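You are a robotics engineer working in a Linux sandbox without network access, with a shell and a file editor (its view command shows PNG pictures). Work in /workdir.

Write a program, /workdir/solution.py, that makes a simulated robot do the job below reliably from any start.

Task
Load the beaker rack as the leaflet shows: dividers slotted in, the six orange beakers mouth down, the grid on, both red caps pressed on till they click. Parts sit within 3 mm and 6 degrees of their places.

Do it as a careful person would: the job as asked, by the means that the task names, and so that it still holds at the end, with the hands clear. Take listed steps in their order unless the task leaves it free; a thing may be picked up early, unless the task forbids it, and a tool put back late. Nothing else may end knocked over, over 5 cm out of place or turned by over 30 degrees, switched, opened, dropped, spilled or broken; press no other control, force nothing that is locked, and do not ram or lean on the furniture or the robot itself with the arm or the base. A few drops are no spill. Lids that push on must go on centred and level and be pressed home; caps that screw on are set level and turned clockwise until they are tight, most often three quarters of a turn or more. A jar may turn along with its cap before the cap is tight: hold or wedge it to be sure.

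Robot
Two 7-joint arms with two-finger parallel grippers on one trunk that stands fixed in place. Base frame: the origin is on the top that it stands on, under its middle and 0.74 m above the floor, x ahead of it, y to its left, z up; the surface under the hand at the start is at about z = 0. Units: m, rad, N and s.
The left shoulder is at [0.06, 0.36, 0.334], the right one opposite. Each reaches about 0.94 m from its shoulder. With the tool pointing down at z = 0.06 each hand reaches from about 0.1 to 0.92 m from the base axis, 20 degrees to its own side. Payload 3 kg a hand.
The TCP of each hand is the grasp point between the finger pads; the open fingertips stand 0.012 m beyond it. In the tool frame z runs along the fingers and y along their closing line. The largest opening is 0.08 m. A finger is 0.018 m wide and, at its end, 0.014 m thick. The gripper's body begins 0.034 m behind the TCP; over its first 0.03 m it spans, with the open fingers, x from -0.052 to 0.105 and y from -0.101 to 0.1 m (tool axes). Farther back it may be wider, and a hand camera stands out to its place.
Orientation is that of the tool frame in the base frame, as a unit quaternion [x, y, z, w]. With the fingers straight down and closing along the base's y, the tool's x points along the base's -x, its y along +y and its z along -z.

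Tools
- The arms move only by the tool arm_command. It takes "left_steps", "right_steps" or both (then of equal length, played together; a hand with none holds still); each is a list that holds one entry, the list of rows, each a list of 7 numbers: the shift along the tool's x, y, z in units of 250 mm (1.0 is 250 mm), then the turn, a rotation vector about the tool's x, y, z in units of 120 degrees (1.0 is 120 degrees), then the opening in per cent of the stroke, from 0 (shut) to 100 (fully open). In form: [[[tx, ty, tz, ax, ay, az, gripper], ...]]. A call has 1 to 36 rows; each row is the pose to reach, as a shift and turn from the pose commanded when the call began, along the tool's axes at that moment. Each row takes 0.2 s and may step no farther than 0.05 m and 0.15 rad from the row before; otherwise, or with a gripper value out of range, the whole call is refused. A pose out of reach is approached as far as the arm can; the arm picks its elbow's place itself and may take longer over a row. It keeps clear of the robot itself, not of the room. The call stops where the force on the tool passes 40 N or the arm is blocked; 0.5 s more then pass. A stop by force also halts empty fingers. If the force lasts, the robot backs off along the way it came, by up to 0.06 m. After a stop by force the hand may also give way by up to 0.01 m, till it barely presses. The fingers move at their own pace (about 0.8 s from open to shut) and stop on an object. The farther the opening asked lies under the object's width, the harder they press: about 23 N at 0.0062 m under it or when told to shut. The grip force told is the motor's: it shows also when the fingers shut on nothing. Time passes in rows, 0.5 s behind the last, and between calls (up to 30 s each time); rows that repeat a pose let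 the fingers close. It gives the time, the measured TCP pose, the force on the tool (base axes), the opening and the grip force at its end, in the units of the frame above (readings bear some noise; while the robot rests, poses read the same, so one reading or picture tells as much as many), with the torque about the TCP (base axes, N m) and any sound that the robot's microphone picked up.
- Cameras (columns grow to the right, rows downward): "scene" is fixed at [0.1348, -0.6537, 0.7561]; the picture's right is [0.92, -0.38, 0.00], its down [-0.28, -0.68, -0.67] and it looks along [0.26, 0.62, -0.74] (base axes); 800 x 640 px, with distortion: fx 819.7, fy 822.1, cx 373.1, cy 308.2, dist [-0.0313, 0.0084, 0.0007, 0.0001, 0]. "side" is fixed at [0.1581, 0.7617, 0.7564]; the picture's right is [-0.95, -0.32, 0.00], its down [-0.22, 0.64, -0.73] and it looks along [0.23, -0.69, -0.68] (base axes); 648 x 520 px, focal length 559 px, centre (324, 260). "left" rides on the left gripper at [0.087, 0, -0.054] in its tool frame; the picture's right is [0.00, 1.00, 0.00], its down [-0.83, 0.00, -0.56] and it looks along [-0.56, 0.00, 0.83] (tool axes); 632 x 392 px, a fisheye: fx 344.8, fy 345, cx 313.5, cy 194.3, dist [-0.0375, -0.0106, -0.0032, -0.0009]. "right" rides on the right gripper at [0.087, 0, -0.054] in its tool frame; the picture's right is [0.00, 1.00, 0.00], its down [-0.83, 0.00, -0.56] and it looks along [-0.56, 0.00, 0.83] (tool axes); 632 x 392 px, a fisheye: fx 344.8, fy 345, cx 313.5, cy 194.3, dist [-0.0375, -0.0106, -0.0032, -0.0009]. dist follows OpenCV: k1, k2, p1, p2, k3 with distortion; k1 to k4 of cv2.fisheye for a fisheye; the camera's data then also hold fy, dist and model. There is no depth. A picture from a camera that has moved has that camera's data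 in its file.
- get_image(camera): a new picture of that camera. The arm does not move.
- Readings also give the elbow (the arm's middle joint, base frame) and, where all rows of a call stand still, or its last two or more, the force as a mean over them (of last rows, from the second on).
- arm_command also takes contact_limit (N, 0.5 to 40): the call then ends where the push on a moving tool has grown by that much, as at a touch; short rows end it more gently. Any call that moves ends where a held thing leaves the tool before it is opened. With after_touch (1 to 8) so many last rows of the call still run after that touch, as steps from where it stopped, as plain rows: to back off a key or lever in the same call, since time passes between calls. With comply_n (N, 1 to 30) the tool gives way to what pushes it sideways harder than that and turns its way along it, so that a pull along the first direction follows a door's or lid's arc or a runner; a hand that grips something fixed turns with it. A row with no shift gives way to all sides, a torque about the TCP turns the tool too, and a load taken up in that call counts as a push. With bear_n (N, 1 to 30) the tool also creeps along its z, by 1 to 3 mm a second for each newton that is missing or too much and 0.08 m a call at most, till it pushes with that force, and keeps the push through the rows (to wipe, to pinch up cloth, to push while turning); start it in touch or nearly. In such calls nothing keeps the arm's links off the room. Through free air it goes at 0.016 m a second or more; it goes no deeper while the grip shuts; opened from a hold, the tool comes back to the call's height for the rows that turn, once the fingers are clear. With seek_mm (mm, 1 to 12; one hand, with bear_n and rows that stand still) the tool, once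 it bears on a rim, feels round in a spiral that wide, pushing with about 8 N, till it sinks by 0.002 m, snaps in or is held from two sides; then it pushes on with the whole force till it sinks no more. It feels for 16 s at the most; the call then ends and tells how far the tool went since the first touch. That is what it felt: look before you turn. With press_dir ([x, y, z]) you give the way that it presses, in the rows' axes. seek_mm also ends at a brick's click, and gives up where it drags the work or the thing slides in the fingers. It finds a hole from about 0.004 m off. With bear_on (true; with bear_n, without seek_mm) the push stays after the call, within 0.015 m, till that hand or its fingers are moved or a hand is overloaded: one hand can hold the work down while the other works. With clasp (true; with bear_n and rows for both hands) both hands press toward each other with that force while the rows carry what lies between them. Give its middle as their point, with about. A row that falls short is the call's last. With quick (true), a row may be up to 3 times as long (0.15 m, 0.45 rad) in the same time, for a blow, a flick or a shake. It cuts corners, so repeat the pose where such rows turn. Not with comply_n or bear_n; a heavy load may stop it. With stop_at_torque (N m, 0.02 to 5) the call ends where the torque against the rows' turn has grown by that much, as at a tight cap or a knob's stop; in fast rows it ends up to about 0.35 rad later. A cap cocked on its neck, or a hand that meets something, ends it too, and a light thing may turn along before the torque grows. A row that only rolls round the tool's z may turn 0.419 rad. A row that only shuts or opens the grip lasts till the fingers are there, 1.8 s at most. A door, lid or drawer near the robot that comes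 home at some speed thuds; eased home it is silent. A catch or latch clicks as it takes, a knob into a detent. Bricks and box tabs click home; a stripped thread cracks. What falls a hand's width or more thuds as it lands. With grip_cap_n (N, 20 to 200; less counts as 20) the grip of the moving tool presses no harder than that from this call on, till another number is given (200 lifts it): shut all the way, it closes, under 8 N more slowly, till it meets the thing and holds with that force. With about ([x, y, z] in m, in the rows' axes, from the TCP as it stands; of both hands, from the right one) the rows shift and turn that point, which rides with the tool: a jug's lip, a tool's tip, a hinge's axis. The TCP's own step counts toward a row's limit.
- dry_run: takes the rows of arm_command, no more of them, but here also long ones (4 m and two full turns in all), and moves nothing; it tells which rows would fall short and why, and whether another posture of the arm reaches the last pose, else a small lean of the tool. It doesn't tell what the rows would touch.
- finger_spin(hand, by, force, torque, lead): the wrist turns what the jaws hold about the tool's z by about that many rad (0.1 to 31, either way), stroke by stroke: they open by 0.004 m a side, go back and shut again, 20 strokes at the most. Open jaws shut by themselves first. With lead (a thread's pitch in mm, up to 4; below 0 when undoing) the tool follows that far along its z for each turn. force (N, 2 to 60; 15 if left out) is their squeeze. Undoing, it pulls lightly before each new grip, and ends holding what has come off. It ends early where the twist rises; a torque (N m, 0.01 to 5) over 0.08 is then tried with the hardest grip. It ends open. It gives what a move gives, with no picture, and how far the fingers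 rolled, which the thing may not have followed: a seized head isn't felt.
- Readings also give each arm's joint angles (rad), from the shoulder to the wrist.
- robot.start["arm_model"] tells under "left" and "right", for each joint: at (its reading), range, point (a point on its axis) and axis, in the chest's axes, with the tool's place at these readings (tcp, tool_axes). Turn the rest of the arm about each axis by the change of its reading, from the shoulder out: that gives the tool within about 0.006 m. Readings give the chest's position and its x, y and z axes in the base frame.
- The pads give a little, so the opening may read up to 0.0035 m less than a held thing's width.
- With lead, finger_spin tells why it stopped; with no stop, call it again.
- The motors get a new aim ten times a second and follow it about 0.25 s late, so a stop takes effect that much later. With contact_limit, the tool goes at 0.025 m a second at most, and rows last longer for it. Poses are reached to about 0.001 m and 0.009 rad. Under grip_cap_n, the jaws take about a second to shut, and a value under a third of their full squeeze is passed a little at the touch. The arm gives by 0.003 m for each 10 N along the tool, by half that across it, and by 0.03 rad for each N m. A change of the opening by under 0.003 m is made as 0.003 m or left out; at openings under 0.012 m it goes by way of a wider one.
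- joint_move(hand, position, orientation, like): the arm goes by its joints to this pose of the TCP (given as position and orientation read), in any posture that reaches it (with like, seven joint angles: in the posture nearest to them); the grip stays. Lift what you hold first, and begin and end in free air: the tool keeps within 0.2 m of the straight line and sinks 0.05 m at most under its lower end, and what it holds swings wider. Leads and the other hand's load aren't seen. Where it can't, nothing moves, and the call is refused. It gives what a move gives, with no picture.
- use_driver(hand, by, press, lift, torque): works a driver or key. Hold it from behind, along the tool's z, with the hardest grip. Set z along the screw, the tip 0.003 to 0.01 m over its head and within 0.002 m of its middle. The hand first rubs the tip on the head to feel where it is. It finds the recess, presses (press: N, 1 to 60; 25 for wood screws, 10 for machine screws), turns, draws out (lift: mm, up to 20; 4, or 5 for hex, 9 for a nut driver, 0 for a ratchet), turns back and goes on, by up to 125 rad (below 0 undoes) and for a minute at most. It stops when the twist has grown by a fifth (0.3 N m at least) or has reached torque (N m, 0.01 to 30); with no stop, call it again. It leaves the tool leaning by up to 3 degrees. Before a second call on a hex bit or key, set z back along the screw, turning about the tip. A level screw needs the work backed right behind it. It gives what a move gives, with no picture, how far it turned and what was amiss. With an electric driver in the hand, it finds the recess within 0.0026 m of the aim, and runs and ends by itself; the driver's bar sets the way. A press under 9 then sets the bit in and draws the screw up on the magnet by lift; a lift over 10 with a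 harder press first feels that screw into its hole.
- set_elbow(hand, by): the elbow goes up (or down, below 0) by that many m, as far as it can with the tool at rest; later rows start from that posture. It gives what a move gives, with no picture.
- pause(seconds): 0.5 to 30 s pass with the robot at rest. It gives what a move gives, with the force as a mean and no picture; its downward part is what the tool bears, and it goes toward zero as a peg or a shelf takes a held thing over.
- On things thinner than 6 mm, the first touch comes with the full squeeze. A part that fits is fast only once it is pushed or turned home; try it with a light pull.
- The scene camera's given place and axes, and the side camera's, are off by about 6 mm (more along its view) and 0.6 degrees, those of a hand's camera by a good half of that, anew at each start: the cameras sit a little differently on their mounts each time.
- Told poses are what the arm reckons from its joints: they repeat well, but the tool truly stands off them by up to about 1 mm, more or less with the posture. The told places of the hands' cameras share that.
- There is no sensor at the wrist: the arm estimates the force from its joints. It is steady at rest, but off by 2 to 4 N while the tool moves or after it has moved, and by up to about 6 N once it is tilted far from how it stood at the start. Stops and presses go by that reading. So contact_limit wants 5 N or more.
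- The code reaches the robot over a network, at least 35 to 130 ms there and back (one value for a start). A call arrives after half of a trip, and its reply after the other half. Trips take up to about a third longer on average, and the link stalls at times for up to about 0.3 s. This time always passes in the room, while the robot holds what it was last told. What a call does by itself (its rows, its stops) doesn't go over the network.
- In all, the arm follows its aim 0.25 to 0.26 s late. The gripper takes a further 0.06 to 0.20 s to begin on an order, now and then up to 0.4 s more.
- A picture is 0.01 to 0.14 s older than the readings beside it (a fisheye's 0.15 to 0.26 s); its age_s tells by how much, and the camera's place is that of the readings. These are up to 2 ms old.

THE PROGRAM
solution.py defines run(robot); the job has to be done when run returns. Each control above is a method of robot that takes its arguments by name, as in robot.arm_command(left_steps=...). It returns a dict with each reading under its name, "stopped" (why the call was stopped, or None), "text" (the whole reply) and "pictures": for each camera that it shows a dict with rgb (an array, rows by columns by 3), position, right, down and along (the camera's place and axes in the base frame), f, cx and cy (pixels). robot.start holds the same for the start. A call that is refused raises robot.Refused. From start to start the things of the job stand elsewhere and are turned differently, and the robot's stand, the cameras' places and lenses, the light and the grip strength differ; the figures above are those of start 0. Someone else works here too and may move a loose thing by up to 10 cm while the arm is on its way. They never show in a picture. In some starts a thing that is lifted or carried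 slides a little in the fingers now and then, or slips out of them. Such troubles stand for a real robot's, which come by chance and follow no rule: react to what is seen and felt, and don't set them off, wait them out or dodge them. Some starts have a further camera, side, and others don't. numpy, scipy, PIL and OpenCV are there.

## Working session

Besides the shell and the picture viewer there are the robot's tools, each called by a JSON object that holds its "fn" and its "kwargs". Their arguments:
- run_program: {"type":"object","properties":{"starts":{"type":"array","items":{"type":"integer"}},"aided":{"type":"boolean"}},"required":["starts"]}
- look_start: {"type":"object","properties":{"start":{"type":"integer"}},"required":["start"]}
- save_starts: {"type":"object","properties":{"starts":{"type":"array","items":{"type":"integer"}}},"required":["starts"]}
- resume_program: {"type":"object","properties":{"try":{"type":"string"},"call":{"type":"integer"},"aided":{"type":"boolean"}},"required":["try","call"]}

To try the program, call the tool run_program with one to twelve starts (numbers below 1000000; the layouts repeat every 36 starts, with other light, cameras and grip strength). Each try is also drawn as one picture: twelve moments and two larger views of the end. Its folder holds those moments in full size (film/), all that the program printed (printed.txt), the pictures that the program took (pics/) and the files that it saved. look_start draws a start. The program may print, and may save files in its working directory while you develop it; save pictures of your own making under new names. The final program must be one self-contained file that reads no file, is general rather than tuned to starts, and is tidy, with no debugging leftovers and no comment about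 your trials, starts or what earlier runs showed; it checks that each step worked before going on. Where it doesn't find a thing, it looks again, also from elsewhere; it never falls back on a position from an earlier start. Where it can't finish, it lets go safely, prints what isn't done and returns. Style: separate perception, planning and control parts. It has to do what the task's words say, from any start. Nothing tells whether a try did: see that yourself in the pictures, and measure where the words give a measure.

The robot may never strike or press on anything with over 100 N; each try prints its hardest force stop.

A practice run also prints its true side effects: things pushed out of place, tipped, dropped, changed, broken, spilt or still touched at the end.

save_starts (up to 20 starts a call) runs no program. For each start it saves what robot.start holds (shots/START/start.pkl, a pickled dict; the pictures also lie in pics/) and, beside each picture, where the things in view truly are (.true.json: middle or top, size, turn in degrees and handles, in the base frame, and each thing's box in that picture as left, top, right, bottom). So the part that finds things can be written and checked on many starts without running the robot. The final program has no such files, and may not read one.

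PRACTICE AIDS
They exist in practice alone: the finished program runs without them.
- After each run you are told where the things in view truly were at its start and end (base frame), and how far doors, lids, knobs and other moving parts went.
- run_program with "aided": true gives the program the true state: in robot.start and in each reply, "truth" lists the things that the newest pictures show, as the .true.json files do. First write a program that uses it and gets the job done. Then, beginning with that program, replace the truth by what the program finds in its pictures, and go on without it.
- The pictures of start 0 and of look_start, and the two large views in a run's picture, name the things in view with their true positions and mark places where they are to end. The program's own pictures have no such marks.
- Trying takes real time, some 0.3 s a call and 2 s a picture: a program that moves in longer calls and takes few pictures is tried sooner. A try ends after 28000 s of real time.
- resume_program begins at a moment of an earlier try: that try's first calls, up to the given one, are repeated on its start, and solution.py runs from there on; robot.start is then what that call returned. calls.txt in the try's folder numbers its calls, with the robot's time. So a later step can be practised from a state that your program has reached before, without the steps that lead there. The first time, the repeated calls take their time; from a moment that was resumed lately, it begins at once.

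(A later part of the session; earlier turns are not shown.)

View /workdir/tmp/a.png

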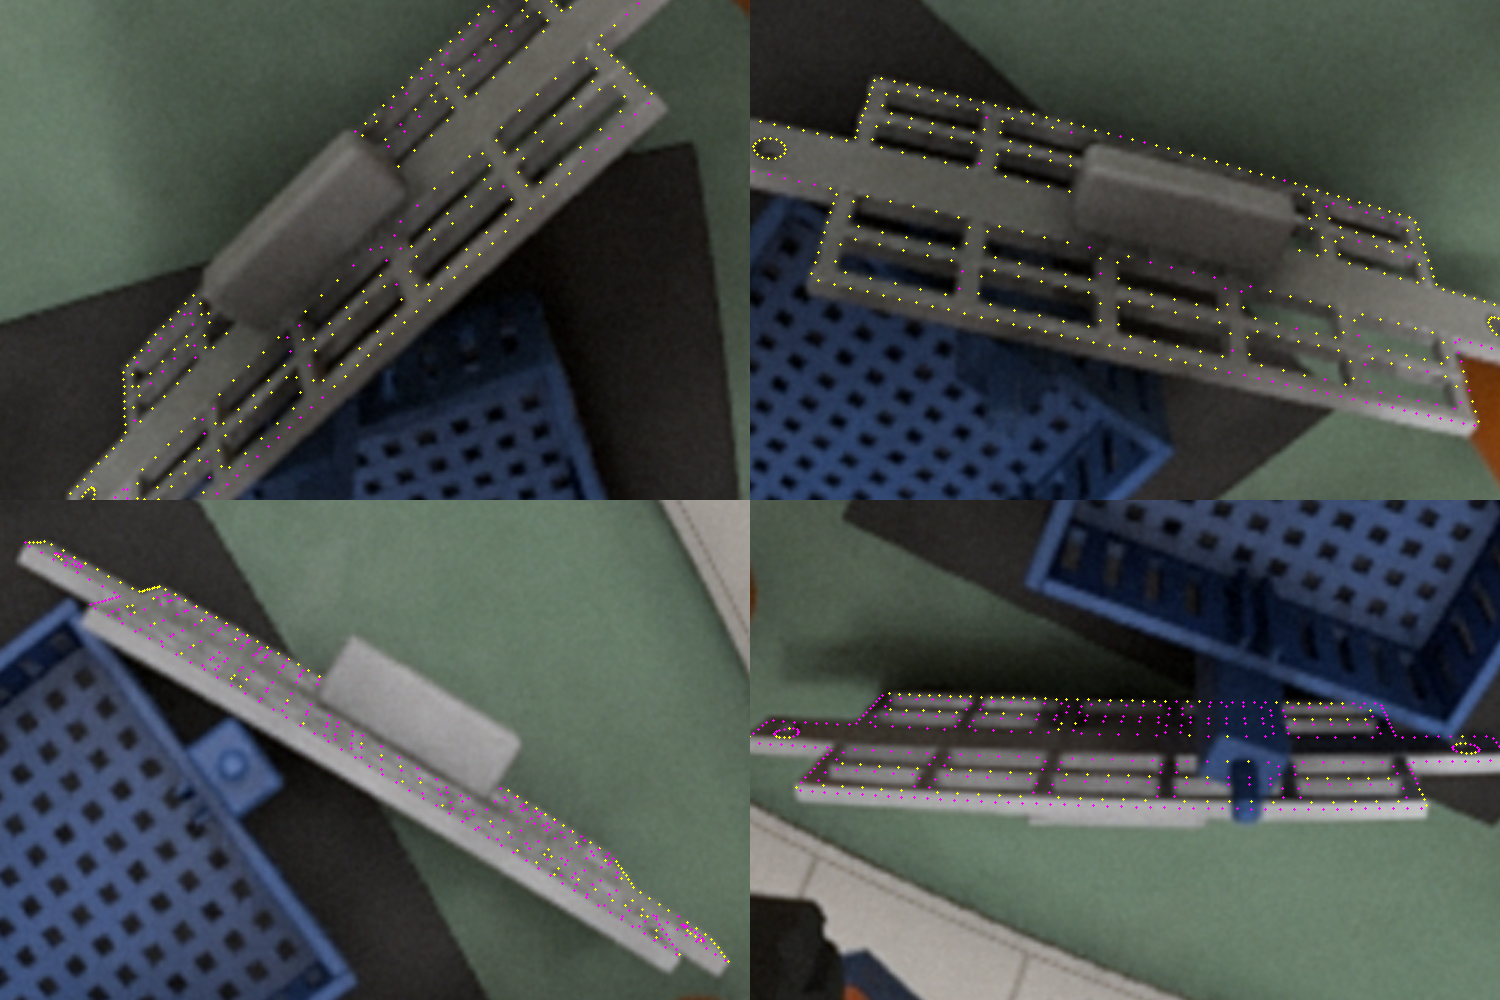

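```bash
cd /workdir; wc -l src/*.py; cat tools/build.sh; cat src/00_head.py src/10_geometry.py src/20_shapes.py
```

```text
    47 src/00_head.py
   169 src/10_geometry.py
   288 src/20_shapes.py
   686 src/30_perception.py
   670 src/40_planning.py
   274 src/50_control.py
   507 src/60_job.py
  2641 total
#!/bin/bash
# build.sh [dev] [job file]: joins src/ into solution.py.  SET='python lines' and FROM='run call' are for dev builds.
cd /workdir
JOB=${2:-src/60_job.py}
{ for f in src/[0-5]*.py; do cat $f; printf '\n\n'; done; cat $JOB; } > tmp/joined.py
grep -v '#DEV$' tmp/joined.py > lib_built.py
if [ "$1" = dev ]; then python3 - <<'PY'
import os,pickle,base64
extra=os.environ.get('SET','')
if os.environ.get('FROM'):
    run,call=os.environ['FROM'].split(); states=pickle.load(open(f'runs/{run}/states.pkl','rb'))
    call=max(k for k in states if k<=int(call)); print('resume at call',call)
    extra+='\nRESUME = __import__("pickle").loads(__import__("base64").b64decode(%r))'%base64.b64encode(pickle.dumps(states[call]))
open('solution.py','w').write(open('tmp/joined.py').read()+open('tools/devlog.py').read().replace('#DROPS#',extra))
PY
else cp lib_built.py solution.py; fi
python3 -c "import ast;ast.parse(open('solution.py').read());ast.parse(open('lib_built.py').read())"
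"""Load the beaker rack as its leaflet shows.

The order is: long divider, two short dividers, six beakers mouth down, the
grid, and two caps pressed on until they click.

The file has five parts: geometry, the shapes of the things, perception,
planning and control, followed by the job that ties them together.
Poses are 4 x 4 matrices in the base frame; units are m, rad, N and s.
"""
import contextlib
import itertools
import math
from dataclasses import dataclass, field
from functools import cache, cached_property

import cv2
import numpy as np
from scipy import ndimage
from scipy.optimize import least_squares, linear_sum_assignment
from scipy.spatial.transform import Rotation

DEGREE = math.pi / 180
SIDES = ("right", "left")


class Setback(Exception):
    """A step did not work; it may be tried again."""


class Refusal(Setback):
    """The robot would not carry out a call."""


class Impasse(Setback):
    """An arm has no clear way to where it should go."""


class Loss(Setback):
    """A thing is not where it was thought to be."""

    def __init__(self, thing):
        super().__init__(f"the {thing.shape.name} is lost")
        self.thing = thing


class GiveUp(Exception):
    """The job cannot be finished."""
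# =============================================================================
# Geometry
# =============================================================================

X, Y, Z = np.eye(3)


def pose(position=(0, 0, 0), rotation=None):
    matrix = np.eye(4)
    matrix[:3, 3] = position
    if rotation is not None:
        matrix[:3, :3] = rotation
    return matrix


def shift(x=0.0, y=0.0, z=0.0):
    return pose((x, y, z))


def turn(axis, angle):
    return pose(rotation=Rotation.from_rotvec(np.asarray(axis) * angle).as_matrix())


def twist(vector):
    """The pose of a shift and a rotation vector."""
    return pose(vector[:3], Rotation.from_rotvec(vector[3:]).as_matrix())


def untwist(matrix):
    return np.r_[matrix[:3, 3], Rotation.from_matrix(matrix[:3, :3]).as_rotvec()]


def inverse(matrix):
    return pose(-matrix[:3, :3].T @ matrix[:3, 3], matrix[:3, :3].T)


def apply(matrix, points):
    return np.asarray(points) @ matrix[:3, :3].T + matrix[:3, 3]


def carried(points, poses):
    """The points at each of the poses."""
    return points @ poses[:, :3, :3].transpose(0, 2, 1) + poses[:, None, :3, 3]


def unit(vectors):
    return vectors / (np.linalg.norm(vectors, axis=-1, keepdims=True) + 1e-12)


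def wrap(angle, period=2 * math.pi):
    return (angle + period / 2) % period - period / 2


def heading(matrix):
    """The turn of a pose about the vertical, read from its y axis."""
    return math.atan2(-matrix[0, 1], matrix[1, 1])


def lean(matrix):
    """The angle between a pose's z axis and the vertical."""
    return math.acos(np.clip(matrix[2, 2], -1, 1))


def levelled(matrix):
    """The pose turned about its own z axis until its y axis is level."""
    return matrix @ turn(Z, math.atan2(matrix[2, 1], matrix[2, 0]))


def gap(first, second):
    """The distance and the angle between two poses."""
    step = untwist(inverse(first) @ second)
    return np.linalg.norm(step[:3]), np.linalg.norm(step[3:])


def downward(yaw=0.0, pitch=0.0):
    """A tool orientation with the fingers down.

    At yaw 0 the camera is on the robot's side of the hand; a positive pitch
    lifts the camera and makes it look more steeply down.
    """
    return turn(Z, yaw) @ turn(Y, pitch + math.pi)


@dataclass
class Solid:
    """A box whose upright edges are rounded by `corner`, grown by `pad`."""

    frame: np.ndarray
    half: np.ndarray
    corner: float = 0.0
    pad: float = 0.0

    @classmethod
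    def box(cls, x, y, z, corner=0.0):
        limits = np.array([x, y, z], float)
        return cls(pose(limits.mean(1)), np.abs(np.diff(limits))[:, 0] / 2, corner)

    @classmethod
    def cylinder(cls, radius, z, x=0.0, y=0.0):
        return cls.box((x - radius, x + radius), (y - radius, y + radius), z, radius)

    @classmethod
    def ball(cls, centre, radius):
        return cls(pose(centre), np.zeros(3), pad=radius)

    def moved(self, matrix):
        return Solid(matrix @ self.frame, self.half, self.corner, self.pad)

    def grown(self, margin):
        return Solid(self.frame, self.half, self.corner, self.pad + margin)

    @cached_property
    def bounds(self):
        """The lowest and the highest coordinates of the solid."""
        reach = np.abs(self.frame[:3, :3]) @ self.half + self.pad
        return self.frame[:3, 3] - reach, self.frame[:3, 3] + reach

    def distance(self, points):
        beyond = np.abs((points - self.frame[:3, 3]) @ self.frame[:3, :3]) - self.half
        x, y, z = beyond[..., 0] + self.corner, beyond[..., 1] + self.corner, beyond[..., 2]
        flat = self._outside(x, y) - self.corner
        return self._outside(flat, z) - self.pad

    @staticmethod
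    def _outside(a, b):
        return np.sqrt(np.maximum(a, 0) ** 2 + np.maximum(b, 0) ** 2) + np.minimum(np.maximum(a, b), 0)

    def span(self, eye, rays):
        """The distances at which unit rays from the eye enter and leave this solid."""
        start = (eye - self.frame[:3, 3]) @ self.frame[:3, :3]
        rays = rays @ self.frame[:3, :3] + 1e-9
        half = self.half + self.pad
        first, second = (-half - start) / rays, (half - start) / rays
        enter, leave = np.maximum(np.minimum(first, second).max(1), 0), np.maximum(first, second).min(1)
        if self.corner:
            square = (rays[:, :2] ** 2).sum(1)
            nearest = -(rays[:, :2] @ start[:2]) / square
            room = half[0] ** 2 - ((start[:2] + nearest[:, None] * rays[:, :2]) ** 2).sum(1)
            chord = np.sqrt(np.maximum(room, 0) / square)
            enter, leave = np.maximum(enter, nearest - chord), np.minimum(leave, nearest + chord)
        return enter, leave

    def hides(self, eye, points, slack=0.0015):
        """Which of the points lie behind this solid, seen from the eye."""
        length = np.linalg.norm(points - eye, axis=1)
        enter, leave = self.span(eye, (points - eye) / length[:, None])
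        return np.minimum(leave, length - slack) - enter > 1e-4

    def skin(self, spacing):
        """Points spread over the surface."""
        axes = [np.linspace(-h, h, math.ceil(2 * h / spacing) + 1) for h in self.half]
        points = np.stack(np.meshgrid(*axes), -1).reshape(-1, 3)
        points = points[(np.abs(points) >= self.half - 1e-9).any(1)]
        if self.corner:
            radius = np.linalg.norm(points[:, :2], axis=1, keepdims=True)
            points[:, :2] *= np.minimum(1, self.corner / (radius + 1e-9))
        return apply(self.frame, points)


def placed(solids, matrix):
    return [solid.moved(matrix) for solid in solids]


def grown(solids, margin):
    return [solid.grown(margin) for solid in solids]


def skin_of(solids, spacing):
    return np.vstack([solid.skin(spacing) for solid in solids])
# =============================================================================
# Shapes: the hand, and the parts with their origin in the middle of their foot
# =============================================================================

STROKE = 0.08
FINGERTIP = 0.012
CAMERA_MOUNT = pose((0.0867, 0, -0.0535),
                    Rotation.from_matrix([[0, -0.8268, -0.5625], [1, 0, 0], [0, -0.5625, 0.8268]]).as_matrix())
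BODY_SOLIDS = [
    Solid.box((-0.023, 0.023), (-0.102, 0.102), (-0.06, -0.034)),
    Solid.box((-0.032, 0.032), (-0.104, 0.104), (-0.14, -0.06)),
    Solid.box((-0.053, -0.023), (-0.02, 0.02), (-0.085, -0.043)),
    Solid.box((0.023, 0.075), (-0.008, 0.008), (-0.1, -0.066)),
    Solid.box((0.07, 0.111), (-0.018, 0.018), (-0.084, -0.046)),
]
BODY_SKIN = np.vstack([solid.skin(spacing) for solid, spacing
                       in zip(BODY_SOLIDS, (0.009, 0.03, 0.012, 0.02, 0.012))])


def finger_solids(opening):
    segments = ((0, 0.014, 0.009, (-0.008, FINGERTIP)),
                (0.007, 0.020, 0.0105, (-0.022, -0.008)),
                (0.012, 0.027, 0.0115, (-0.036, -0.022)))
    return [Solid.box((-half, half), (sign * (opening / 2 + near), sign * (opening / 2 + far)), z)
            for sign in (1, -1) for near, far, half, z in segments]


def hand_solids(opening):
    return BODY_SOLIDS + finger_solids(opening)


@cache
def hand_skin(opening):
    return np.vstack([BODY_SKIN, skin_of(finger_solids(opening), 0.008)])


def fixed_solids(shoulders):
    """The robot's own post and arm bases."""
    solids = [Solid.cylinder(0.06, (0, 0.13), -0.01), Solid.cylinder(0.03, (0, 1.2), -0.05)]
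    for x, y, z in shoulders:
        solids += [Solid.cylinder(0.065, (0, z), x, y), Solid.cylinder(0.08, (0, 0.14), x, y),
                   Solid.box((x - 0.16, x + 0.02), (y - 0.1, y + 0.1), (0, 0.09)), Solid.ball((x, y, z), 0.1)]
    return solids


def rectangle(half_x, half_y, x=0.0, y=0.0):
    return np.array([[1, -1], [1, 1], [-1, 1], [-1, -1]]) * (half_x, half_y) + (x, y)


def circle(radius, x=0.0, corners=40):
    angles = np.arange(corners) * 2 * math.pi / corners
    return radius * np.c_[np.cos(angles), np.sin(angles)] + (x, 0)


def loft(layers, spacing, foot=True):
    """Samples on the edges of a body through (polygon, height) layers; a hole runs clockwise.

    Each sample holds a point and the normals of the two faces that meet there.
    """
    rings = np.array([np.c_[polygon, np.full(len(polygon), z)] for polygon, z in layers])
    onward = np.roll(rings, -1, 1)
    walls = unit(np.cross((onward - rings)[:-1], np.diff(rings, axis=0)))
    flat = np.broadcast_to(Z, rings[:1].shape)
    faces = np.concatenate([-flat, walls, flat])
    before = np.roll(walls, 1, 1)
    level = np.stack([rings, onward, faces[1:], faces[:-1]], 2)[0 if foot else 1:]
    upright = np.stack([rings[:-1], rings[1:], before, walls], 2)
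    upright = upright[np.cross(before, walls)[..., 2] > 0] if foot else upright[:0, 0]
    samples = []
    for first, last, *normals in np.concatenate([level.reshape(-1, 4, 3), upright]):
        count = max(1, round(np.linalg.norm(last - first) / spacing))
        samples += [(first + (last - first) * (k + 0.5) / count, *normals) for k in range(count)]
    return np.array(samples)


def prism(polygon, z, spacing, foot=True):
    return loft([(polygon, z[0]), (polygon, z[1])], spacing, foot)


def lathe(profile, spacing, x=0.0, corners=40):
    return loft([(circle(radius, x, corners), z) for radius, z in profile], spacing)


def moved_edges(edges, matrix):
    edges = edges @ matrix[:3, :3].T
    edges[:, 0] += matrix[:3, 3]
    return edges


@dataclass(eq=False)
class Shape:
    """What a kind of thing looks like and what room it takes."""

    name: str
    solids: list
    edges: np.ndarray
    colour: str
    levels: tuple               # heights at which its sections tell it from other things
    contrast: tuple = None      # weights of red, green and blue that make it brighter than its ground
    creased: bool = True        # whether the edges of its top show against its own sides
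    symmetry: float = math.pi   # the turn about its z axis that leaves it as it is; 0 if any does
    lattice: float = 0.0015     # how deep one can look into its solids
    sheet: bool = False         # whether only the edges of the face toward the eye count
    mark: "Thing" = None        # what tells which way up it is, where its outline does not
    waist: float = 0.0          # the height about which it looks the same turned over

    @property
    def round(self):
        return not self.symmetry

    @cached_property
    def skin(self):
        return skin_of(self.solids, 0.012)

    @cached_property
    def middle(self):
        return (self.skin.min(0) + self.skin.max(0)) / 2


@dataclass(eq=False)
class Thing:
    """A shape at a pose; `support` is the share of its edges that a picture showed there."""

    shape: Shape
    pose: np.ndarray
    support: float = 0.0

    @property
    def solids(self):
        return placed(self.shape.solids, self.pose)

    @property
    def skin(self):
        return apply(self.pose, self.shape.skin)

    @property
    def middle(self):
        return apply(self.pose, self.shape.middle)

    def distance(self, points):
        return np.min([solid.distance(points) for solid in self.solids], axis=0)

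    def overlaps(self, other):
        """Whether the two take up the same room, so that they cannot both be there."""
        return np.mean(other.distance(self.skin) < 0.003) > 0.4


def overturn(height):
    """The half turn about the x axis at that height."""
    return shift(z=2 * height) @ turn(X, math.pi)


RACK_INSIDE = (0.1001, 0.0661)
RACK_RIM = 0.0498
RACK_FLOOR = 0.0048
PIN_X = 0.113
POST_TOP = 0.0875
PIN_TOP = 0.108
CROSS_X = 0.034
CELL_X, CELL_Y = 0.068, 0.034
DIVIDER_HEIGHT = 0.056
DIVIDER_THICKNESS = 0.004
BEAKER_HEIGHT = 0.08
GRID_PLATE = 0.005
GRID_HEIGHT = 0.028
CAP_HEIGHT = 0.02
STAND_TOP = 0.008
STAND_SLOTS = (-0.052, 0, 0.052)


def rack_shape():
    outer, inner = (0.1049, 0.0708), RACK_INSIDE
    edges = [prism(rectangle(*outer), (0.0007, RACK_RIM), 0.004),
             prism(rectangle(*inner)[::-1], (0, RACK_RIM), 0.004, foot=False)]
    for column, row in itertools.product(np.arange(-7.5, 8), np.arange(-4.5, 5)):
        hole = rectangle(0.003, 0.003, 0.012135 * column, 0.0126 * row)
        edges.append(prism(hole[::-1], (0, RACK_FLOOR), 0.01, foot=False))
    solids = [Solid.box((-outer[0], outer[0]), (-outer[1], outer[1]), (0, RACK_FLOOR))]
    for sign in (1, -1):
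        edges += [prism(rectangle(0.0079, 0.0107, sign * PIN_X), (0.0007, POST_TOP), 0.004),
                  lathe([(0.004, POST_TOP), (0.004, PIN_TOP - 0.003), (0.002, PIN_TOP)], 0.002, sign * PIN_X, 10)]
        solids += [Solid.box((sign * inner[0], sign * outer[0]), (-outer[1], outer[1]), (0, RACK_RIM)),
                   Solid.box((-outer[0], outer[0]), (sign * inner[1], sign * outer[1]), (0, RACK_RIM)),
                   Solid.box((sign * 0.1051, sign * 0.1209), (-0.0107, 0.0107), (0, POST_TOP)),
                   Solid.cylinder(0.004, (POST_TOP, PIN_TOP), sign * PIN_X)]
    return Shape("rack", solids, np.vstack(edges), "blue", (0.003, 0.048), (-0.8, 0, 1))


def divider_shape(name, half, windows, top_notches=(), foot_notches=()):
    height, thick = DIVIDER_HEIGHT, DIVIDER_THICKNESS / 2
    outline = [(-half, 0.004), (0.002 - half, 0)]
    for x in foot_notches:
        outline += [(x - 0.0025, 0), (x - 0.0025, height / 2), (x + 0.0025, height / 2), (x + 0.0025, 0)]
    outline += [(half - 0.002, 0), (half, 0.004), (half, height)]
    for x in top_notches:
        outline += [(x + 0.0025, height), (x + 0.0025, height / 2), (x - 0.0025, height / 2), (x - 0.0025, height)]
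    outline += [(-half, height)]
    edges = [prism(np.array(outline), (-thick, thick), 0.004)]
    edges += [prism(rectangle(0.0035, 0.014, x, height / 2)[::-1], (-thick, thick), 0.007)
              for x in sorted({sign * x for x in windows for sign in (1, -1)})]
    solids = [Solid.box((-half, half), (-thick, thick), (0, height))]
    return Shape(name, solids, moved_edges(np.vstack(edges), turn(X, math.pi / 2)), "pale", (0.054,), lattice=0.008)


def grid_shape():
    bar, spine, plate = 0.0024, 0.011, (0, GRID_PLATE)
    columns, rows = np.linspace(-0.0891, 0.0891, 6), (0.026, 0.0432)
    quarter = [(0.125, spine), (columns[-1] + bar, spine), (columns[-1] + bar, rows[1] + bar)]
    half = np.vstack([quarter, np.array(quarter)[::-1] * (-1, 1)])
    edges = [prism(np.vstack([half, -half]), plate, 0.004, foot=False)]
    solids = [Solid.box((-0.125, 0.125), (-spine, spine), plate),
              Solid.box((-0.03, 0.03), (-0.006, 0.006), (0, GRID_HEIGHT))]
    solids += [Solid.box((x - bar, x + bar), (-rows[1], rows[1]), plate) for x in columns]
    for sign in (1, -1):
        edges.append(prism(circle(0.0045, sign * PIN_X, 16)[::-1], plate, 0.004, foot=False))
        solids += [Solid.box((-0.091, 0.091), (sign * y - bar, sign * y + bar), plate) for y in rows]
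        for near, far in ((spine, rows[0] - bar), (rows[0] + bar, rows[1] - bar)):
            for left, right in zip(columns + bar, columns[1:] - bar):
                cell = rectangle((right - left) / 2, (far - near) / 2, (left + right) / 2, sign * (near + far) / 2)
                edges.append(prism(cell[::-1], plate, 0.006, foot=False))
    edges.append(moved_edges(np.vstack(edges), overturn(GRID_PLATE / 2)))
    rim = prism(rectangle(0.029, 0.0056), (0, GRID_HEIGHT - 0.001), 0.003, foot=False)
    handle = Shape("handle", [], rim, "pale", (), (0.5, 0, 0.5), sheet=True)
    return Shape("grid", solids, np.vstack(edges), "pale", (0.004,), (0.5, 0, 0.5),
                 sheet=True, mark=Thing(handle, np.eye(4)), waist=GRID_PLATE / 2)


def cap_shape():
    rim = prism(circle(0.004, corners=24), (-0.001, 0), 0.002, foot=False)
    hole = Shape("hole", [], rim, "red", (), (-0.4, 0, 0), sheet=True)
    return Shape("cap", [Solid.cylinder(0.01, (0, CAP_HEIGHT))],
                 lathe([(0.0097, 0), (0.0097, 0.017), (0.0075, CAP_HEIGHT)], 0.002),
                 "red", (0.002, 0.018), (1, -1.5, 0), creased=False, symmetry=0, lattice=1,
                 mark=Thing(hole, overturn(0)), waist=CAP_HEIGHT / 2)


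def leaflet_shape():
    half, depth, foot, height = 0.21, 0.184, 0.006, 0.265
    length = math.hypot(height - foot, depth)
    front = shift(z=foot) @ turn(Y, -math.atan2(height - foot, depth))
    board = Solid.box((0, length), (-half, half), (-0.02, 0)).moved(front)
    floor = Solid.box((-0.003, depth + 0.007), (-half, half), (0, foot))
    back = Solid.box((depth - 0.06, depth + 0.007), (-half, half), (0, 0.17))
    edges = prism(rectangle(length / 2, half, length / 2), (-0.001, 0), 0.01, foot=False)
    return Shape("leaflet", [board, floor, back], moved_edges(edges, front), "covered", (0.003,), (1, -0.5, 0.5),
                 symmetry=2 * math.pi, lattice=0.01)


def stand_shape():
    solids = [Solid.box((-0.06, 0.06), (-0.07, 0.07), (0, STAND_TOP))]
    solids += [Solid.box((x - 0.008, x + 0.008), (slot + y - 0.002, slot + y + 0.002), (STAND_TOP, 0.027))
               for x in (0.049, -0.049) for slot in STAND_SLOTS for y in (0.005, -0.005)]
    edges = prism(rectangle(0.06, 0.07), (0, STAND_TOP), 0.004, foot=False)
    return Shape("divider stand", solids, edges, "wood", (0.004,), (1, -1, 0))


RACK = rack_shape()
STAND = stand_shape()
GRID = grid_shape()
CAP = cap_shape()
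LEAFLET = leaflet_shape()
LONG_DIVIDER = divider_shape("long divider", 0.0993, (0, 0.016, 0.051, 0.067, 0.083),
                             top_notches=(CROSS_X, -CROSS_X))
SHORT_DIVIDER = divider_shape("short divider", 0.0653, (0.018, 0.034, 0.05), foot_notches=(0,))
BEAKER = Shape("beaker", [Solid.cylinder(0.028, (0, 0.03)), Solid.cylinder(0.0262, (0.03, 0.055)),
                          Solid.cylinder(0.025, (0.055, BEAKER_HEIGHT))],
               lathe([(0.0275, 0), (0.0234, 0.0785), (0.0218, BEAKER_HEIGHT)], 0.004),
               "orange", (0.004, 0.04, 0.076), (1, -0.5, -0.5), creased=False, symmetry=0, lattice=1)
DIVIDERS = (LONG_DIVIDER, SHORT_DIVIDER)
ORDER = (*DIVIDERS, BEAKER, GRID, CAP)


@dataclass(eq=False)
class Place:
    """Where a part belongs in the rack, and the height of its foot where it first can touch."""

    shape: Shape
    pose: np.ndarray
    mouth: float


PLACES = [Place(LONG_DIVIDER, shift(z=RACK_FLOOR), RACK_RIM)]
PLACES += [Place(SHORT_DIVIDER, shift(x, 0, RACK_FLOOR) @ turn(Z, math.pi / 2), RACK_RIM)
           for x in (CROSS_X, -CROSS_X)]
PLACES += [Place(BEAKER, shift(x, y, RACK_FLOOR), RACK_FLOOR + DIVIDER_HEIGHT)
           for x in (0, CELL_X, -CELL_X) for y in (CELL_Y, -CELL_Y)]
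PLACES += [Place(GRID, shift(z=POST_TOP), PIN_TOP)]
PLACES += [Place(CAP, shift(x, 0, POST_TOP + GRID_PLATE), PIN_TOP) for x in (PIN_X, -PIN_X)]
```

```bash
cd /workdir; cat src/60_job.py | head -420
```

```text
# =============================================================================
# The job
# =============================================================================

SETBACKS_PER_KIND = 14
STEPS_PER_KIND = 40
FAR, CLOSE = 0.32, 0.22
SEARCH_HEIGHT = 0.19
TOUR = [(x, y, 0) for x in (0.2, 0.45) for y in (-0.3, 0, 0.3)]
SLIDING = (0.003, 0.0005, 0.006, 0.005, 0.05, 0.01)
ASKEW = (0.008, 0.002, 0.01, 0.06, 0.12, 0.04)
SEAT_SHIFT, SEAT_RISE = 0.0018, 0.003
STRAIGHTENINGS = 3
DISTURBED = 0.005


class Job:
    """The steps of the job, each with its check."""

    def __init__(self, robot):
        link = Link(robot)
        self.hands = {side: Hand(link, side) for side in SIDES}
        arms = {side: hand.arm for side, hand in self.hands.items()}
        self.bench = Bench(fixed_solids([arm.shoulder for arm in arms.values()]))
        self.pilot = Pilot(self.hands, self.bench)
        self.planner = Planner(arms, self.bench)
        self.lost = {}          # for each shape, where one of its things was last known
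        self.unclicked = 0
        self.straightened = []
        self.attempt = None     # the arm and the pose of its tool in the step under way

    def run(self):
        self.persist(self.survey, 2)
        for shape in ORDER:
            self.persist(lambda: self.load(shape), SETBACKS_PER_KIND)
        self.persist(self.finish, 3)

    def persist(self, step, patience):
        """Do the step, and begin it again after setbacks."""
        for _ in range(patience + 1):
            try:
                return step()
            except Loss as loss:
                self.lose(loss.thing)
                reason = loss
            except Setback as setback:
                if self.attempt:
                    self.planner.shun(*self.attempt)
                reason = setback
            note("SETBACK", reason, *[h.pose[:3, 3] * 1000 for h in self.hands.values() if not self.pilot.parked(h)])  #DEV
            self.attempt = None
        raise GiveUp(reason)

    def lose(self, thing):
        self.bench.replace(thing)
        self.lost[thing.shape] = thing.middle * (1, 1, 0)

    def load(self, shape):
        """Bring all things of a shape into their places."""
        for _ in range(STEPS_PER_KIND):
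            snapshot(self)  #DEV
            crooked = self.crooked(shape)
            if not crooked and not self.bench.vacant(shape):
                return
            self.regain()
            holder = next((hand for hand in self.hands.values() if hand.load), None)
            if holder:
                self.deliver(holder)
            elif self.bench.missing(shape) > 0:
                self.search(shape)
            elif crooked:
                self.straighten(crooked[0])
            else:
                self.fetch(shape)
            self.attempt = None
        raise GiveUp(f"there is no getting on with the {shape.name}")

    def crooked(self, shape):
        """The places of the seated beakers that should be shifted a little."""
        return [place for place in self.bench.seated if place.shape is shape is BEAKER
                and self.bench.misplacement(place)[0] > SEAT_SHIFT and self.straightened.count(place) < STRAIGHTENINGS]

    def regain(self):
        """Bring both hands into free air, wherever the last step left them."""
        for hand in self.hands.values():
            if not hand.load and hand.asked < hand.width:
                hand.grip(min(STROKE, hand.width + 0.008))
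            self.pilot.withdraw(hand)

    def finish(self):
        self.regain()
        for hand in self.hands.values():
            self.pilot.park(hand)

    def let_go(self):
        """Set what is held down, if possible where it was taken, and clear the bench."""
        for hand in self.hands.values():
            if hand.load:
                down = shift(z=-hand.held().skin[:, 2].min()) @ hand.pose
                with contextlib.suppress(Impasse):
                    self.pilot.park(self.pilot.other(hand))
                    self.pilot.withdraw(hand)
                    self.pilot.travel(hand, self.pilot.above(hand, hand.load.source))
                    down = hand.load.source
                hand.feel(down)
                hand.release(min(STROKE, hand.width + 0.01))
        self.finish()

    # ---- finding things ---------------------------------------------------------

    def survey(self):
        """Find the table, the rack and the parts, and calibrate both cameras on the rack."""
        bench, pilot, views = self.bench, self.pilot, []
        for hand in self.hands.values():
            hand.slide(shift(z=max(0, 0.36 - hand.pose[2, 3])) @ hand.pose)
        for hand in self.hands.values():
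            pilot.park(pilot.other(hand))
            y = 0.2 * np.sign(hand.arm.shoulder[1])
            views += [pilot.look_from(hand, gaze((x, y, 0), 0, 30 * DEGREE, 0.45)) for x in (0.46, 0.27)]
        bench.read_table(views)
        bench.unknown_height = 0
        bench.rack = bench.guess_rack(views)
        if bench.rack is None:
            raise Setback("the rack is not in sight")
        for hand in reversed(self.hands.values()):
            self.calibrate(hand)
        bench.read_table(views)
        for shape in ORDER:
            bench.read_upright(shape, views)
        bench.read_bare(views)
        note("survey", *bench.things(), len(bench.bare), len(bench.leaflets))  #DEV

    def calibrate(self, hand):
        bench, pilot = self.bench, self.pilot
        pilot.park(pilot.other(hand))
        options = vantages(pilot.airspace(hand), bench.rack.pose[:3, 3] + 0.02 * Z, 0.24)
        views = []
        for count in (6, 4, 4) if len(options) else ():
            chosen = spread_out(options, hand.arm, count)
            options = options[[not (option == chosen).all((1, 2)).any() for option in options]]
            views += pilot.tour(hand, chosen)
            rack = calibrate(hand.camera, views, bench.rack)
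            if rack:
                bench.rack = rack
                note("cal", hand.side, bench.rack, between(CAMERA_MOUNT, hand.camera.mount), len(views))  #DEV
                return
        raise Setback(f"the {hand.side} camera cannot be calibrated on the rack")

    def review(self, views):
        """Keep up with beakers and caps that have been moved."""
        for thing in self.bench.forget_moved(views):
            note("moved", thing)  #DEV
            self.lose(thing)
        if BEAKER in self.lost and not any(hand.load for hand in self.hands.values()):
            self.bench.read_upright(BEAKER, views)

    def search(self, shape):
        """Look for missing things: first where one was last known, then all over the table."""
        bench, pilot = self.bench, self.pilot
        first = self.lost.get(shape, bench.rack.middle)
        others = sorted([bench.rack.middle, *np.array(TOUR)], key=lambda spot: np.linalg.norm(spot - first))
        for spot in [first, *others]:
            spot = np.clip(spot, (0.15, -0.4, 0.03), (0.5, 0.45, 0.03))
            bench.unknown_height = SEARCH_HEIGHT
            hand = pilot.onlooker(spot, FAR)
            points = spot + np.c_[circle(0.09), np.zeros(40)]
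            views = pilot.look_at(hand, points, bench.solids(), FAR, 4)
            bench.unknown_height = 0
            if not views:
                continue
            bench.read_rack(views)
            self.review(views)
            if shape is BEAKER or shape not in self.lost:
                bench.read_upright(shape, views)
            if bench.missing(shape) > 0:
                self.pursue(shape, views, spot)
            note("search", spot * 1000, *bench.lying(shape))  #DEV
            if bench.missing(shape) <= 0:
                return
        raise GiveUp(f"a {shape.name} is nowhere to be seen")

    def pursue(self, shape, views, spot):
        """Go close to whatever may be a missing thing, and take it in if it is one."""
        bench, pilot, tried = self.bench, self.pilot, []
        for guess in bench.suspects(shape, views, spot):
            note("suspect", guess, guess.count)  #DEV
            if bench.missing(shape) > 0 and plain(guess, 0.5) and not any(map(guess.overlaps, tried)):
                tried.append(guess)
                bench.unknown_height = guess.skin[:, 2].max()
                close = pilot.look_at(pilot.onlooker(guess.middle, CLOSE), guess.skin, bench.solids(), CLOSE, 3)
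                bench.unknown_height = 0
                seen = settle(guess, close + views * (not shape.round), bench.solids())
                note("  close", seen, seen.count)  #DEV
                bench.admit([seen], 0.68)

    def find_rack(self, hand):
        """Look at the rack from several sides; tell whether it has been moved more than a little."""
        bench = self.bench
        views = self.pilot.look_at(hand, bench.rack.skin, bench.tall(), FAR, 3)
        if bench.read_rack(views):
            return False
        before = bench.rack
        for guess in [before, *bench.plan(views, 0.005).candidates(RACK, turns(RACK), 0.1, 2)]:
            yaw = wrap(heading(guess.pose) - heading(before.pose), math.pi)
            guess = Thing(RACK, pose(guess.pose[:3, 3] * (1, 1, 0)) @ turn(Z, heading(before.pose) + yaw) @ shift(z=0.002))
            bench.rack = guess
            bench.rack = locate(guess, views, (0.025, 0.025, 0.003, 0.03, 0.03, 0.15), bench.solids(guess))
            if plain(bench.rack):
                return True
        bench.rack = before
        raise Setback("the rack is not where it was")

    # ---- taking things ----------------------------------------------------------

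    def fetch(self, shape):
        move = self.planner.next_move(shape)
        if move is None:
            self.draw_out(shape)
            return
        note("move", round(move.mark, 2), "place" if move.place else "partner" if move.partner else "relay")  #DEV
        self.pick(move.take, ROUGH)

    def draw_out(self, shape):
        """Press lightly on a thing that is hemmed in, draw it into the open, and count it as lost there."""
        pilot = self.pilot
        drag = next(filter(None, map(self.planner.drag, self.bench.lying(shape))), None)
        if drag is None:
            raise GiveUp(f"no hand can take the {shape.name} where it lies")
        note("drag", drag.side, drag.thing, tw(drag.tool), drag.way * 1000)  #DEV
        hand = self.hands[drag.side]
        pilot.park(pilot.other(hand))
        hand.clasp(shape)
        pilot.travel(hand, pilot.above(hand, drag.tool))
        try:
            hand.feel(shift(z=0.012) @ drag.tool)
            hand.feel(shift(z=-0.006) @ drag.tool, 5, 0.002)
            hand.follow(line(hand.pose, pose(drag.way) @ hand.pose, 0.004), bear_n=4)
            note("  dragged", tw(hand.pose), hand.reading("ft_force"))  #DEV
        finally:
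            self.lose(drag.thing)
        pilot.withdraw(hand)

    def pick(self, take, spread):
        """Look closely at a thing and grip it, unless something new is seen next to it."""
        bench, pilot = self.bench, self.pilot
        thing, shape, grip, hand = take.thing, take.thing.shape, take.grip, self.hands[take.side]
        load = Load(shape, inverse(grip.tool), width=grip.width, usual=grip in usual_grips(shape))
        self.attempt = hand.side, thing.pose @ take.tool
        top = pilot.above(hand, thing.pose @ take.tool, load)
        pilot.park(pilot.other(hand))
        hand.grip(STROKE)
        views = pilot.look_at(hand, thing.skin, bench.solids(thing), CLOSE, 1, [top])
        views.append(pilot.look_from(hand, top))
        seen = locate(thing, views, spread, bench.solids(thing))
        note("pick", hand.side, seen, "moved", between(thing.pose, seen.pose), "grip", tw(grip.tool))  #DEV
        if not plain(seen) or not shape.round and np.abs(seen.skin - thing.skin).max() > DISTURBED:
            raise Loss(thing)
        bench.replace(thing, seen)
        known = list(bench.loose)
        self.review(views)
        if seen not in bench.loose or any(new not in known and gap(new.pose, seen.pose)[0] < 0.18 for new in bench.loose):
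            return

        tool = seen.pose @ take.tool
        hand.grip(grip.taking)
        for back in (BACK_OFF, 0.004 * grip.graze):
            touched = hand.feel(backed_off(tool, back))
            self.confirm(hand, seen)
            if touched:
                raise Setback(f"the fingers met something on their way to the {shape.name}")
        if grip.graze:
            hand.feel(backed_off(tool, -0.001), stride=0.001)
        hand.clasp(shape)
        note("gripped", hand.width, hand.reading("finger_force"))  #DEV
        if not -grip.play < hand.width - grip.width < 0.003 or hand.width < grip.width / 2:
            self.planner.shun(*self.attempt)
            raise Loss(seen)
        load.pose = twist(untwist(inverse(hand.pose) @ tool) * (1, 0, 1, 0, 1, 0)) @ load.pose
        load.source, load.taken = hand.pose, Thing(shape, load.pose)
        hand.load = load
        bench.replace(seen)
        if shape not in DIVIDERS:
            load.first = in_hand(load.taken, [hand.snap()], hand.pose, SLIDING)

    def confirm(self, hand, thing):
        """Make sure that the thing has stayed where it is being reached for."""
        seen = locate(thing, [hand.snap()], NEAR, self.bench.solids(thing))
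        note("  confirm", seen.count, round(seen.support, 2), between(thing.pose, seen.pose))  #DEV
        if seen.count >= 20 and seen.support < 0.3:
            raise Loss(thing)

    # ---- leaving things ---------------------------------------------------------

    def deliver(self, hand):
        planner, load = self.planner, hand.load
        grip = load.grip
        takes = [Take(hand.side, hand.held(), grip)]
        direct = load.usual and load.refusals < 3
        move = (planner.seating(takes) if direct else None) or planner.roundabout(takes)
        if move is None:
            self.put_back(hand)
            return
        self.attempt = hand.side, move.goal @ grip.tool
        if move.place:
            self.seat(hand, move)
        elif move.partner:
            self.hand_over(hand, move)
        else:
            self.set_down(hand, move.goal @ grip.tool, Thing(load.shape, resting(load.shape, move.goal)))

    def put_back(self, hand):
        source, load = hand.load.source, hand.load
        self.attempt = hand.side, source
        self.set_down(hand, source, Thing(load.shape, source @ load.pose))
        raise Setback(f"the {load.shape.name} can be brought nowhere as it is held")

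    def set_down(self, hand, tool, left):
        """Leave the load at this pose of the tool, where it is expected to come to rest as `left`."""
        pilot, width = self.pilot, hand.load.width
        pilot.park(pilot.other(hand))
        pilot.travel(hand, pilot.above(hand, tool))
        note("set down", hand.side, left, tw(tool))  #DEV
        if hand.feel(backed_off(tool, BACK_OFF)) or hand.feel(tool, stride=0.004) and gap(hand.pose, tool)[0] > 0.012:
            raise Setback(f"the {left.shape.name} met something on its way down")
        self.bench.loose.append(left)
        self.shed(hand, min(STROKE, width + 0.015), left)

    def shed(self, hand, opening, left):
        """Open the fingers and rise; a beaker that clings to a pad is pushed down to strip it off."""
        load, low = hand.load, hand.pose
        hand.release(opening)
        for dip in (0.004, 0.007) if load.shape is BEAKER else ():
            hand.slide(backed_off(low, BACK_OFF), 0.008)
            if not clings(load, hand.snap(), self.bench.solids(left)):
                break
            hand.feel(backed_off(low, -dip))
        self.pilot.withdraw(hand)

    def measure(self, hand, with_rack):
        """Let the other hand's camera tell how the load sits in the fingers, and where the rack is."""
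        bench, pilot, helper = self.bench, self.pilot, self.pilot.other(hand)
        helper.grip(STROKE)
        views = pilot.look_at(helper, hand.held().skin, bench.tall(), CLOSE, 3, aside=True)
        blockers = hand.arm.solids(hand.angles, hand.width, 0.001)
        seen = in_hand(hand.load, views, hand.pose, ASKEW, blockers + bench.solids())
        note("measured", len(views), seen.count, round(seen.support, 2), between(hand.load.pose, seen.pose, np.eye(4)))  #DEV
        if plain(seen):
            hand.load.pose = seen.pose
            hand.load.first = None
        return plain(seen) and (not with_rack or bench.read_rack(views, hand.solids(0.003)))

    def hand_over(self, hand, move):
        pilot, taker, grip, shape = self.pilot, self.pilot.other(hand), move.partner, hand.load.shape
        pilot.park(taker)
        pilot.travel(hand, move.goal @ inverse(hand.load.pose))
        note("handover", hand.side, tw(move.goal), tw(grip.tool))  #DEV
        if not self.measure(hand, False):
            raise Setback(f"the held {shape.name} cannot be made out")
        hand.slide(move.goal @ inverse(hand.load.pose))
        tool = hand.held().pose @ grip.tool
        taker.grip(grip.taking)
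        pilot.travel(taker, tool @ shift(z=-PARTING))
        touched = taker.feel(tool)
        if not touched:
            taker.clasp(shape)
        if touched or not grip.width / 2 < taker.width < grip.width + 0.003:
            taker.grip(grip.taking)
            taker.slide(tool @ shift(z=-PARTING))
            raise Setback(f"the other hand missed the {shape.name}")
        source = hand.load.source @ hand.load.pose @ grip.tool
        hand.release(min(STROKE, hand.width + 0.016))
        taker.load = Load(shape, inverse(grip.tool), width=grip.width, source=source)
        hand.slide(hand.pose @ shift(z=-PARTING), 0.01)
        pilot.park(hand)

    def seat(self, hand, move):
        """Put the load into its place in the rack."""
        bench, pilot, load, place = self.bench, self.pilot, hand.load, move.place
        seat = inverse(bench.rack.pose) @ move.goal
        mouth = place.mouth - place.pose[2, 3]

        def tool(height):
            return bench.rack.pose @ shift(z=height) @ seat @ inverse(load.pose)

        pilot.park(pilot.other(hand))
        pilot.travel(hand, pilot.above(hand, tool(0)))
        doubtful = load.refusals or not load.usual or load.shape in self.lost and load.shape is not BEAKER
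        measured = doubtful and self.measure(hand, True)
        pilot.park(pilot.other(hand))
        views = []
        if not measured and not self.sight(hand, views):
            if self.find_rack(hand):
                return
            pilot.travel(hand, pilot.above(hand, tool(0)))
        if hand.feel(tool(mouth + 0.01)):
            load.refusals += 1
            raise Setback(f"the {load.shape.name} met something over the rack")
        if not measured:
            self.sight(hand, views)
        hand.trim(tool(mouth + 0.006))
        hand.clicked = False
        touched = hand.feel(tool(0.001 if place.shape is BEAKER else -0.002), stride=0.003)
        height = (inverse(bench.rack.pose @ seat) @ hand.held().pose)[2, 3]
        note("inserted", hand.side, touched, between(tool(0), hand.pose, bench.rack.pose @ pose((inverse(bench.rack.pose) @ tool(0))[:3, 3])), hand.reading("ft_force"))  #DEV
        if height > 0.009:
            load.refusals += 1
            raise Setback(f"the {load.shape.name} does not go in")
        if place.shape is CAP:
            self.click(hand, tool(-0.015))
        elif place.shape is BEAKER and not touched:
            hand.trim(tool(0.001))
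        self.leave(hand, place)

    def straighten(self, place):
        """Lift a seated beaker off the floor and set it in the middle of its cell."""
        bench = self.bench
        self.straightened.append(place)
        takes = self.planner.takes([bench.part(place)], usual_grips(BEAKER), [place])
        note("straighten", PLACES.index(place), len(takes))  #DEV
        if not takes:
```

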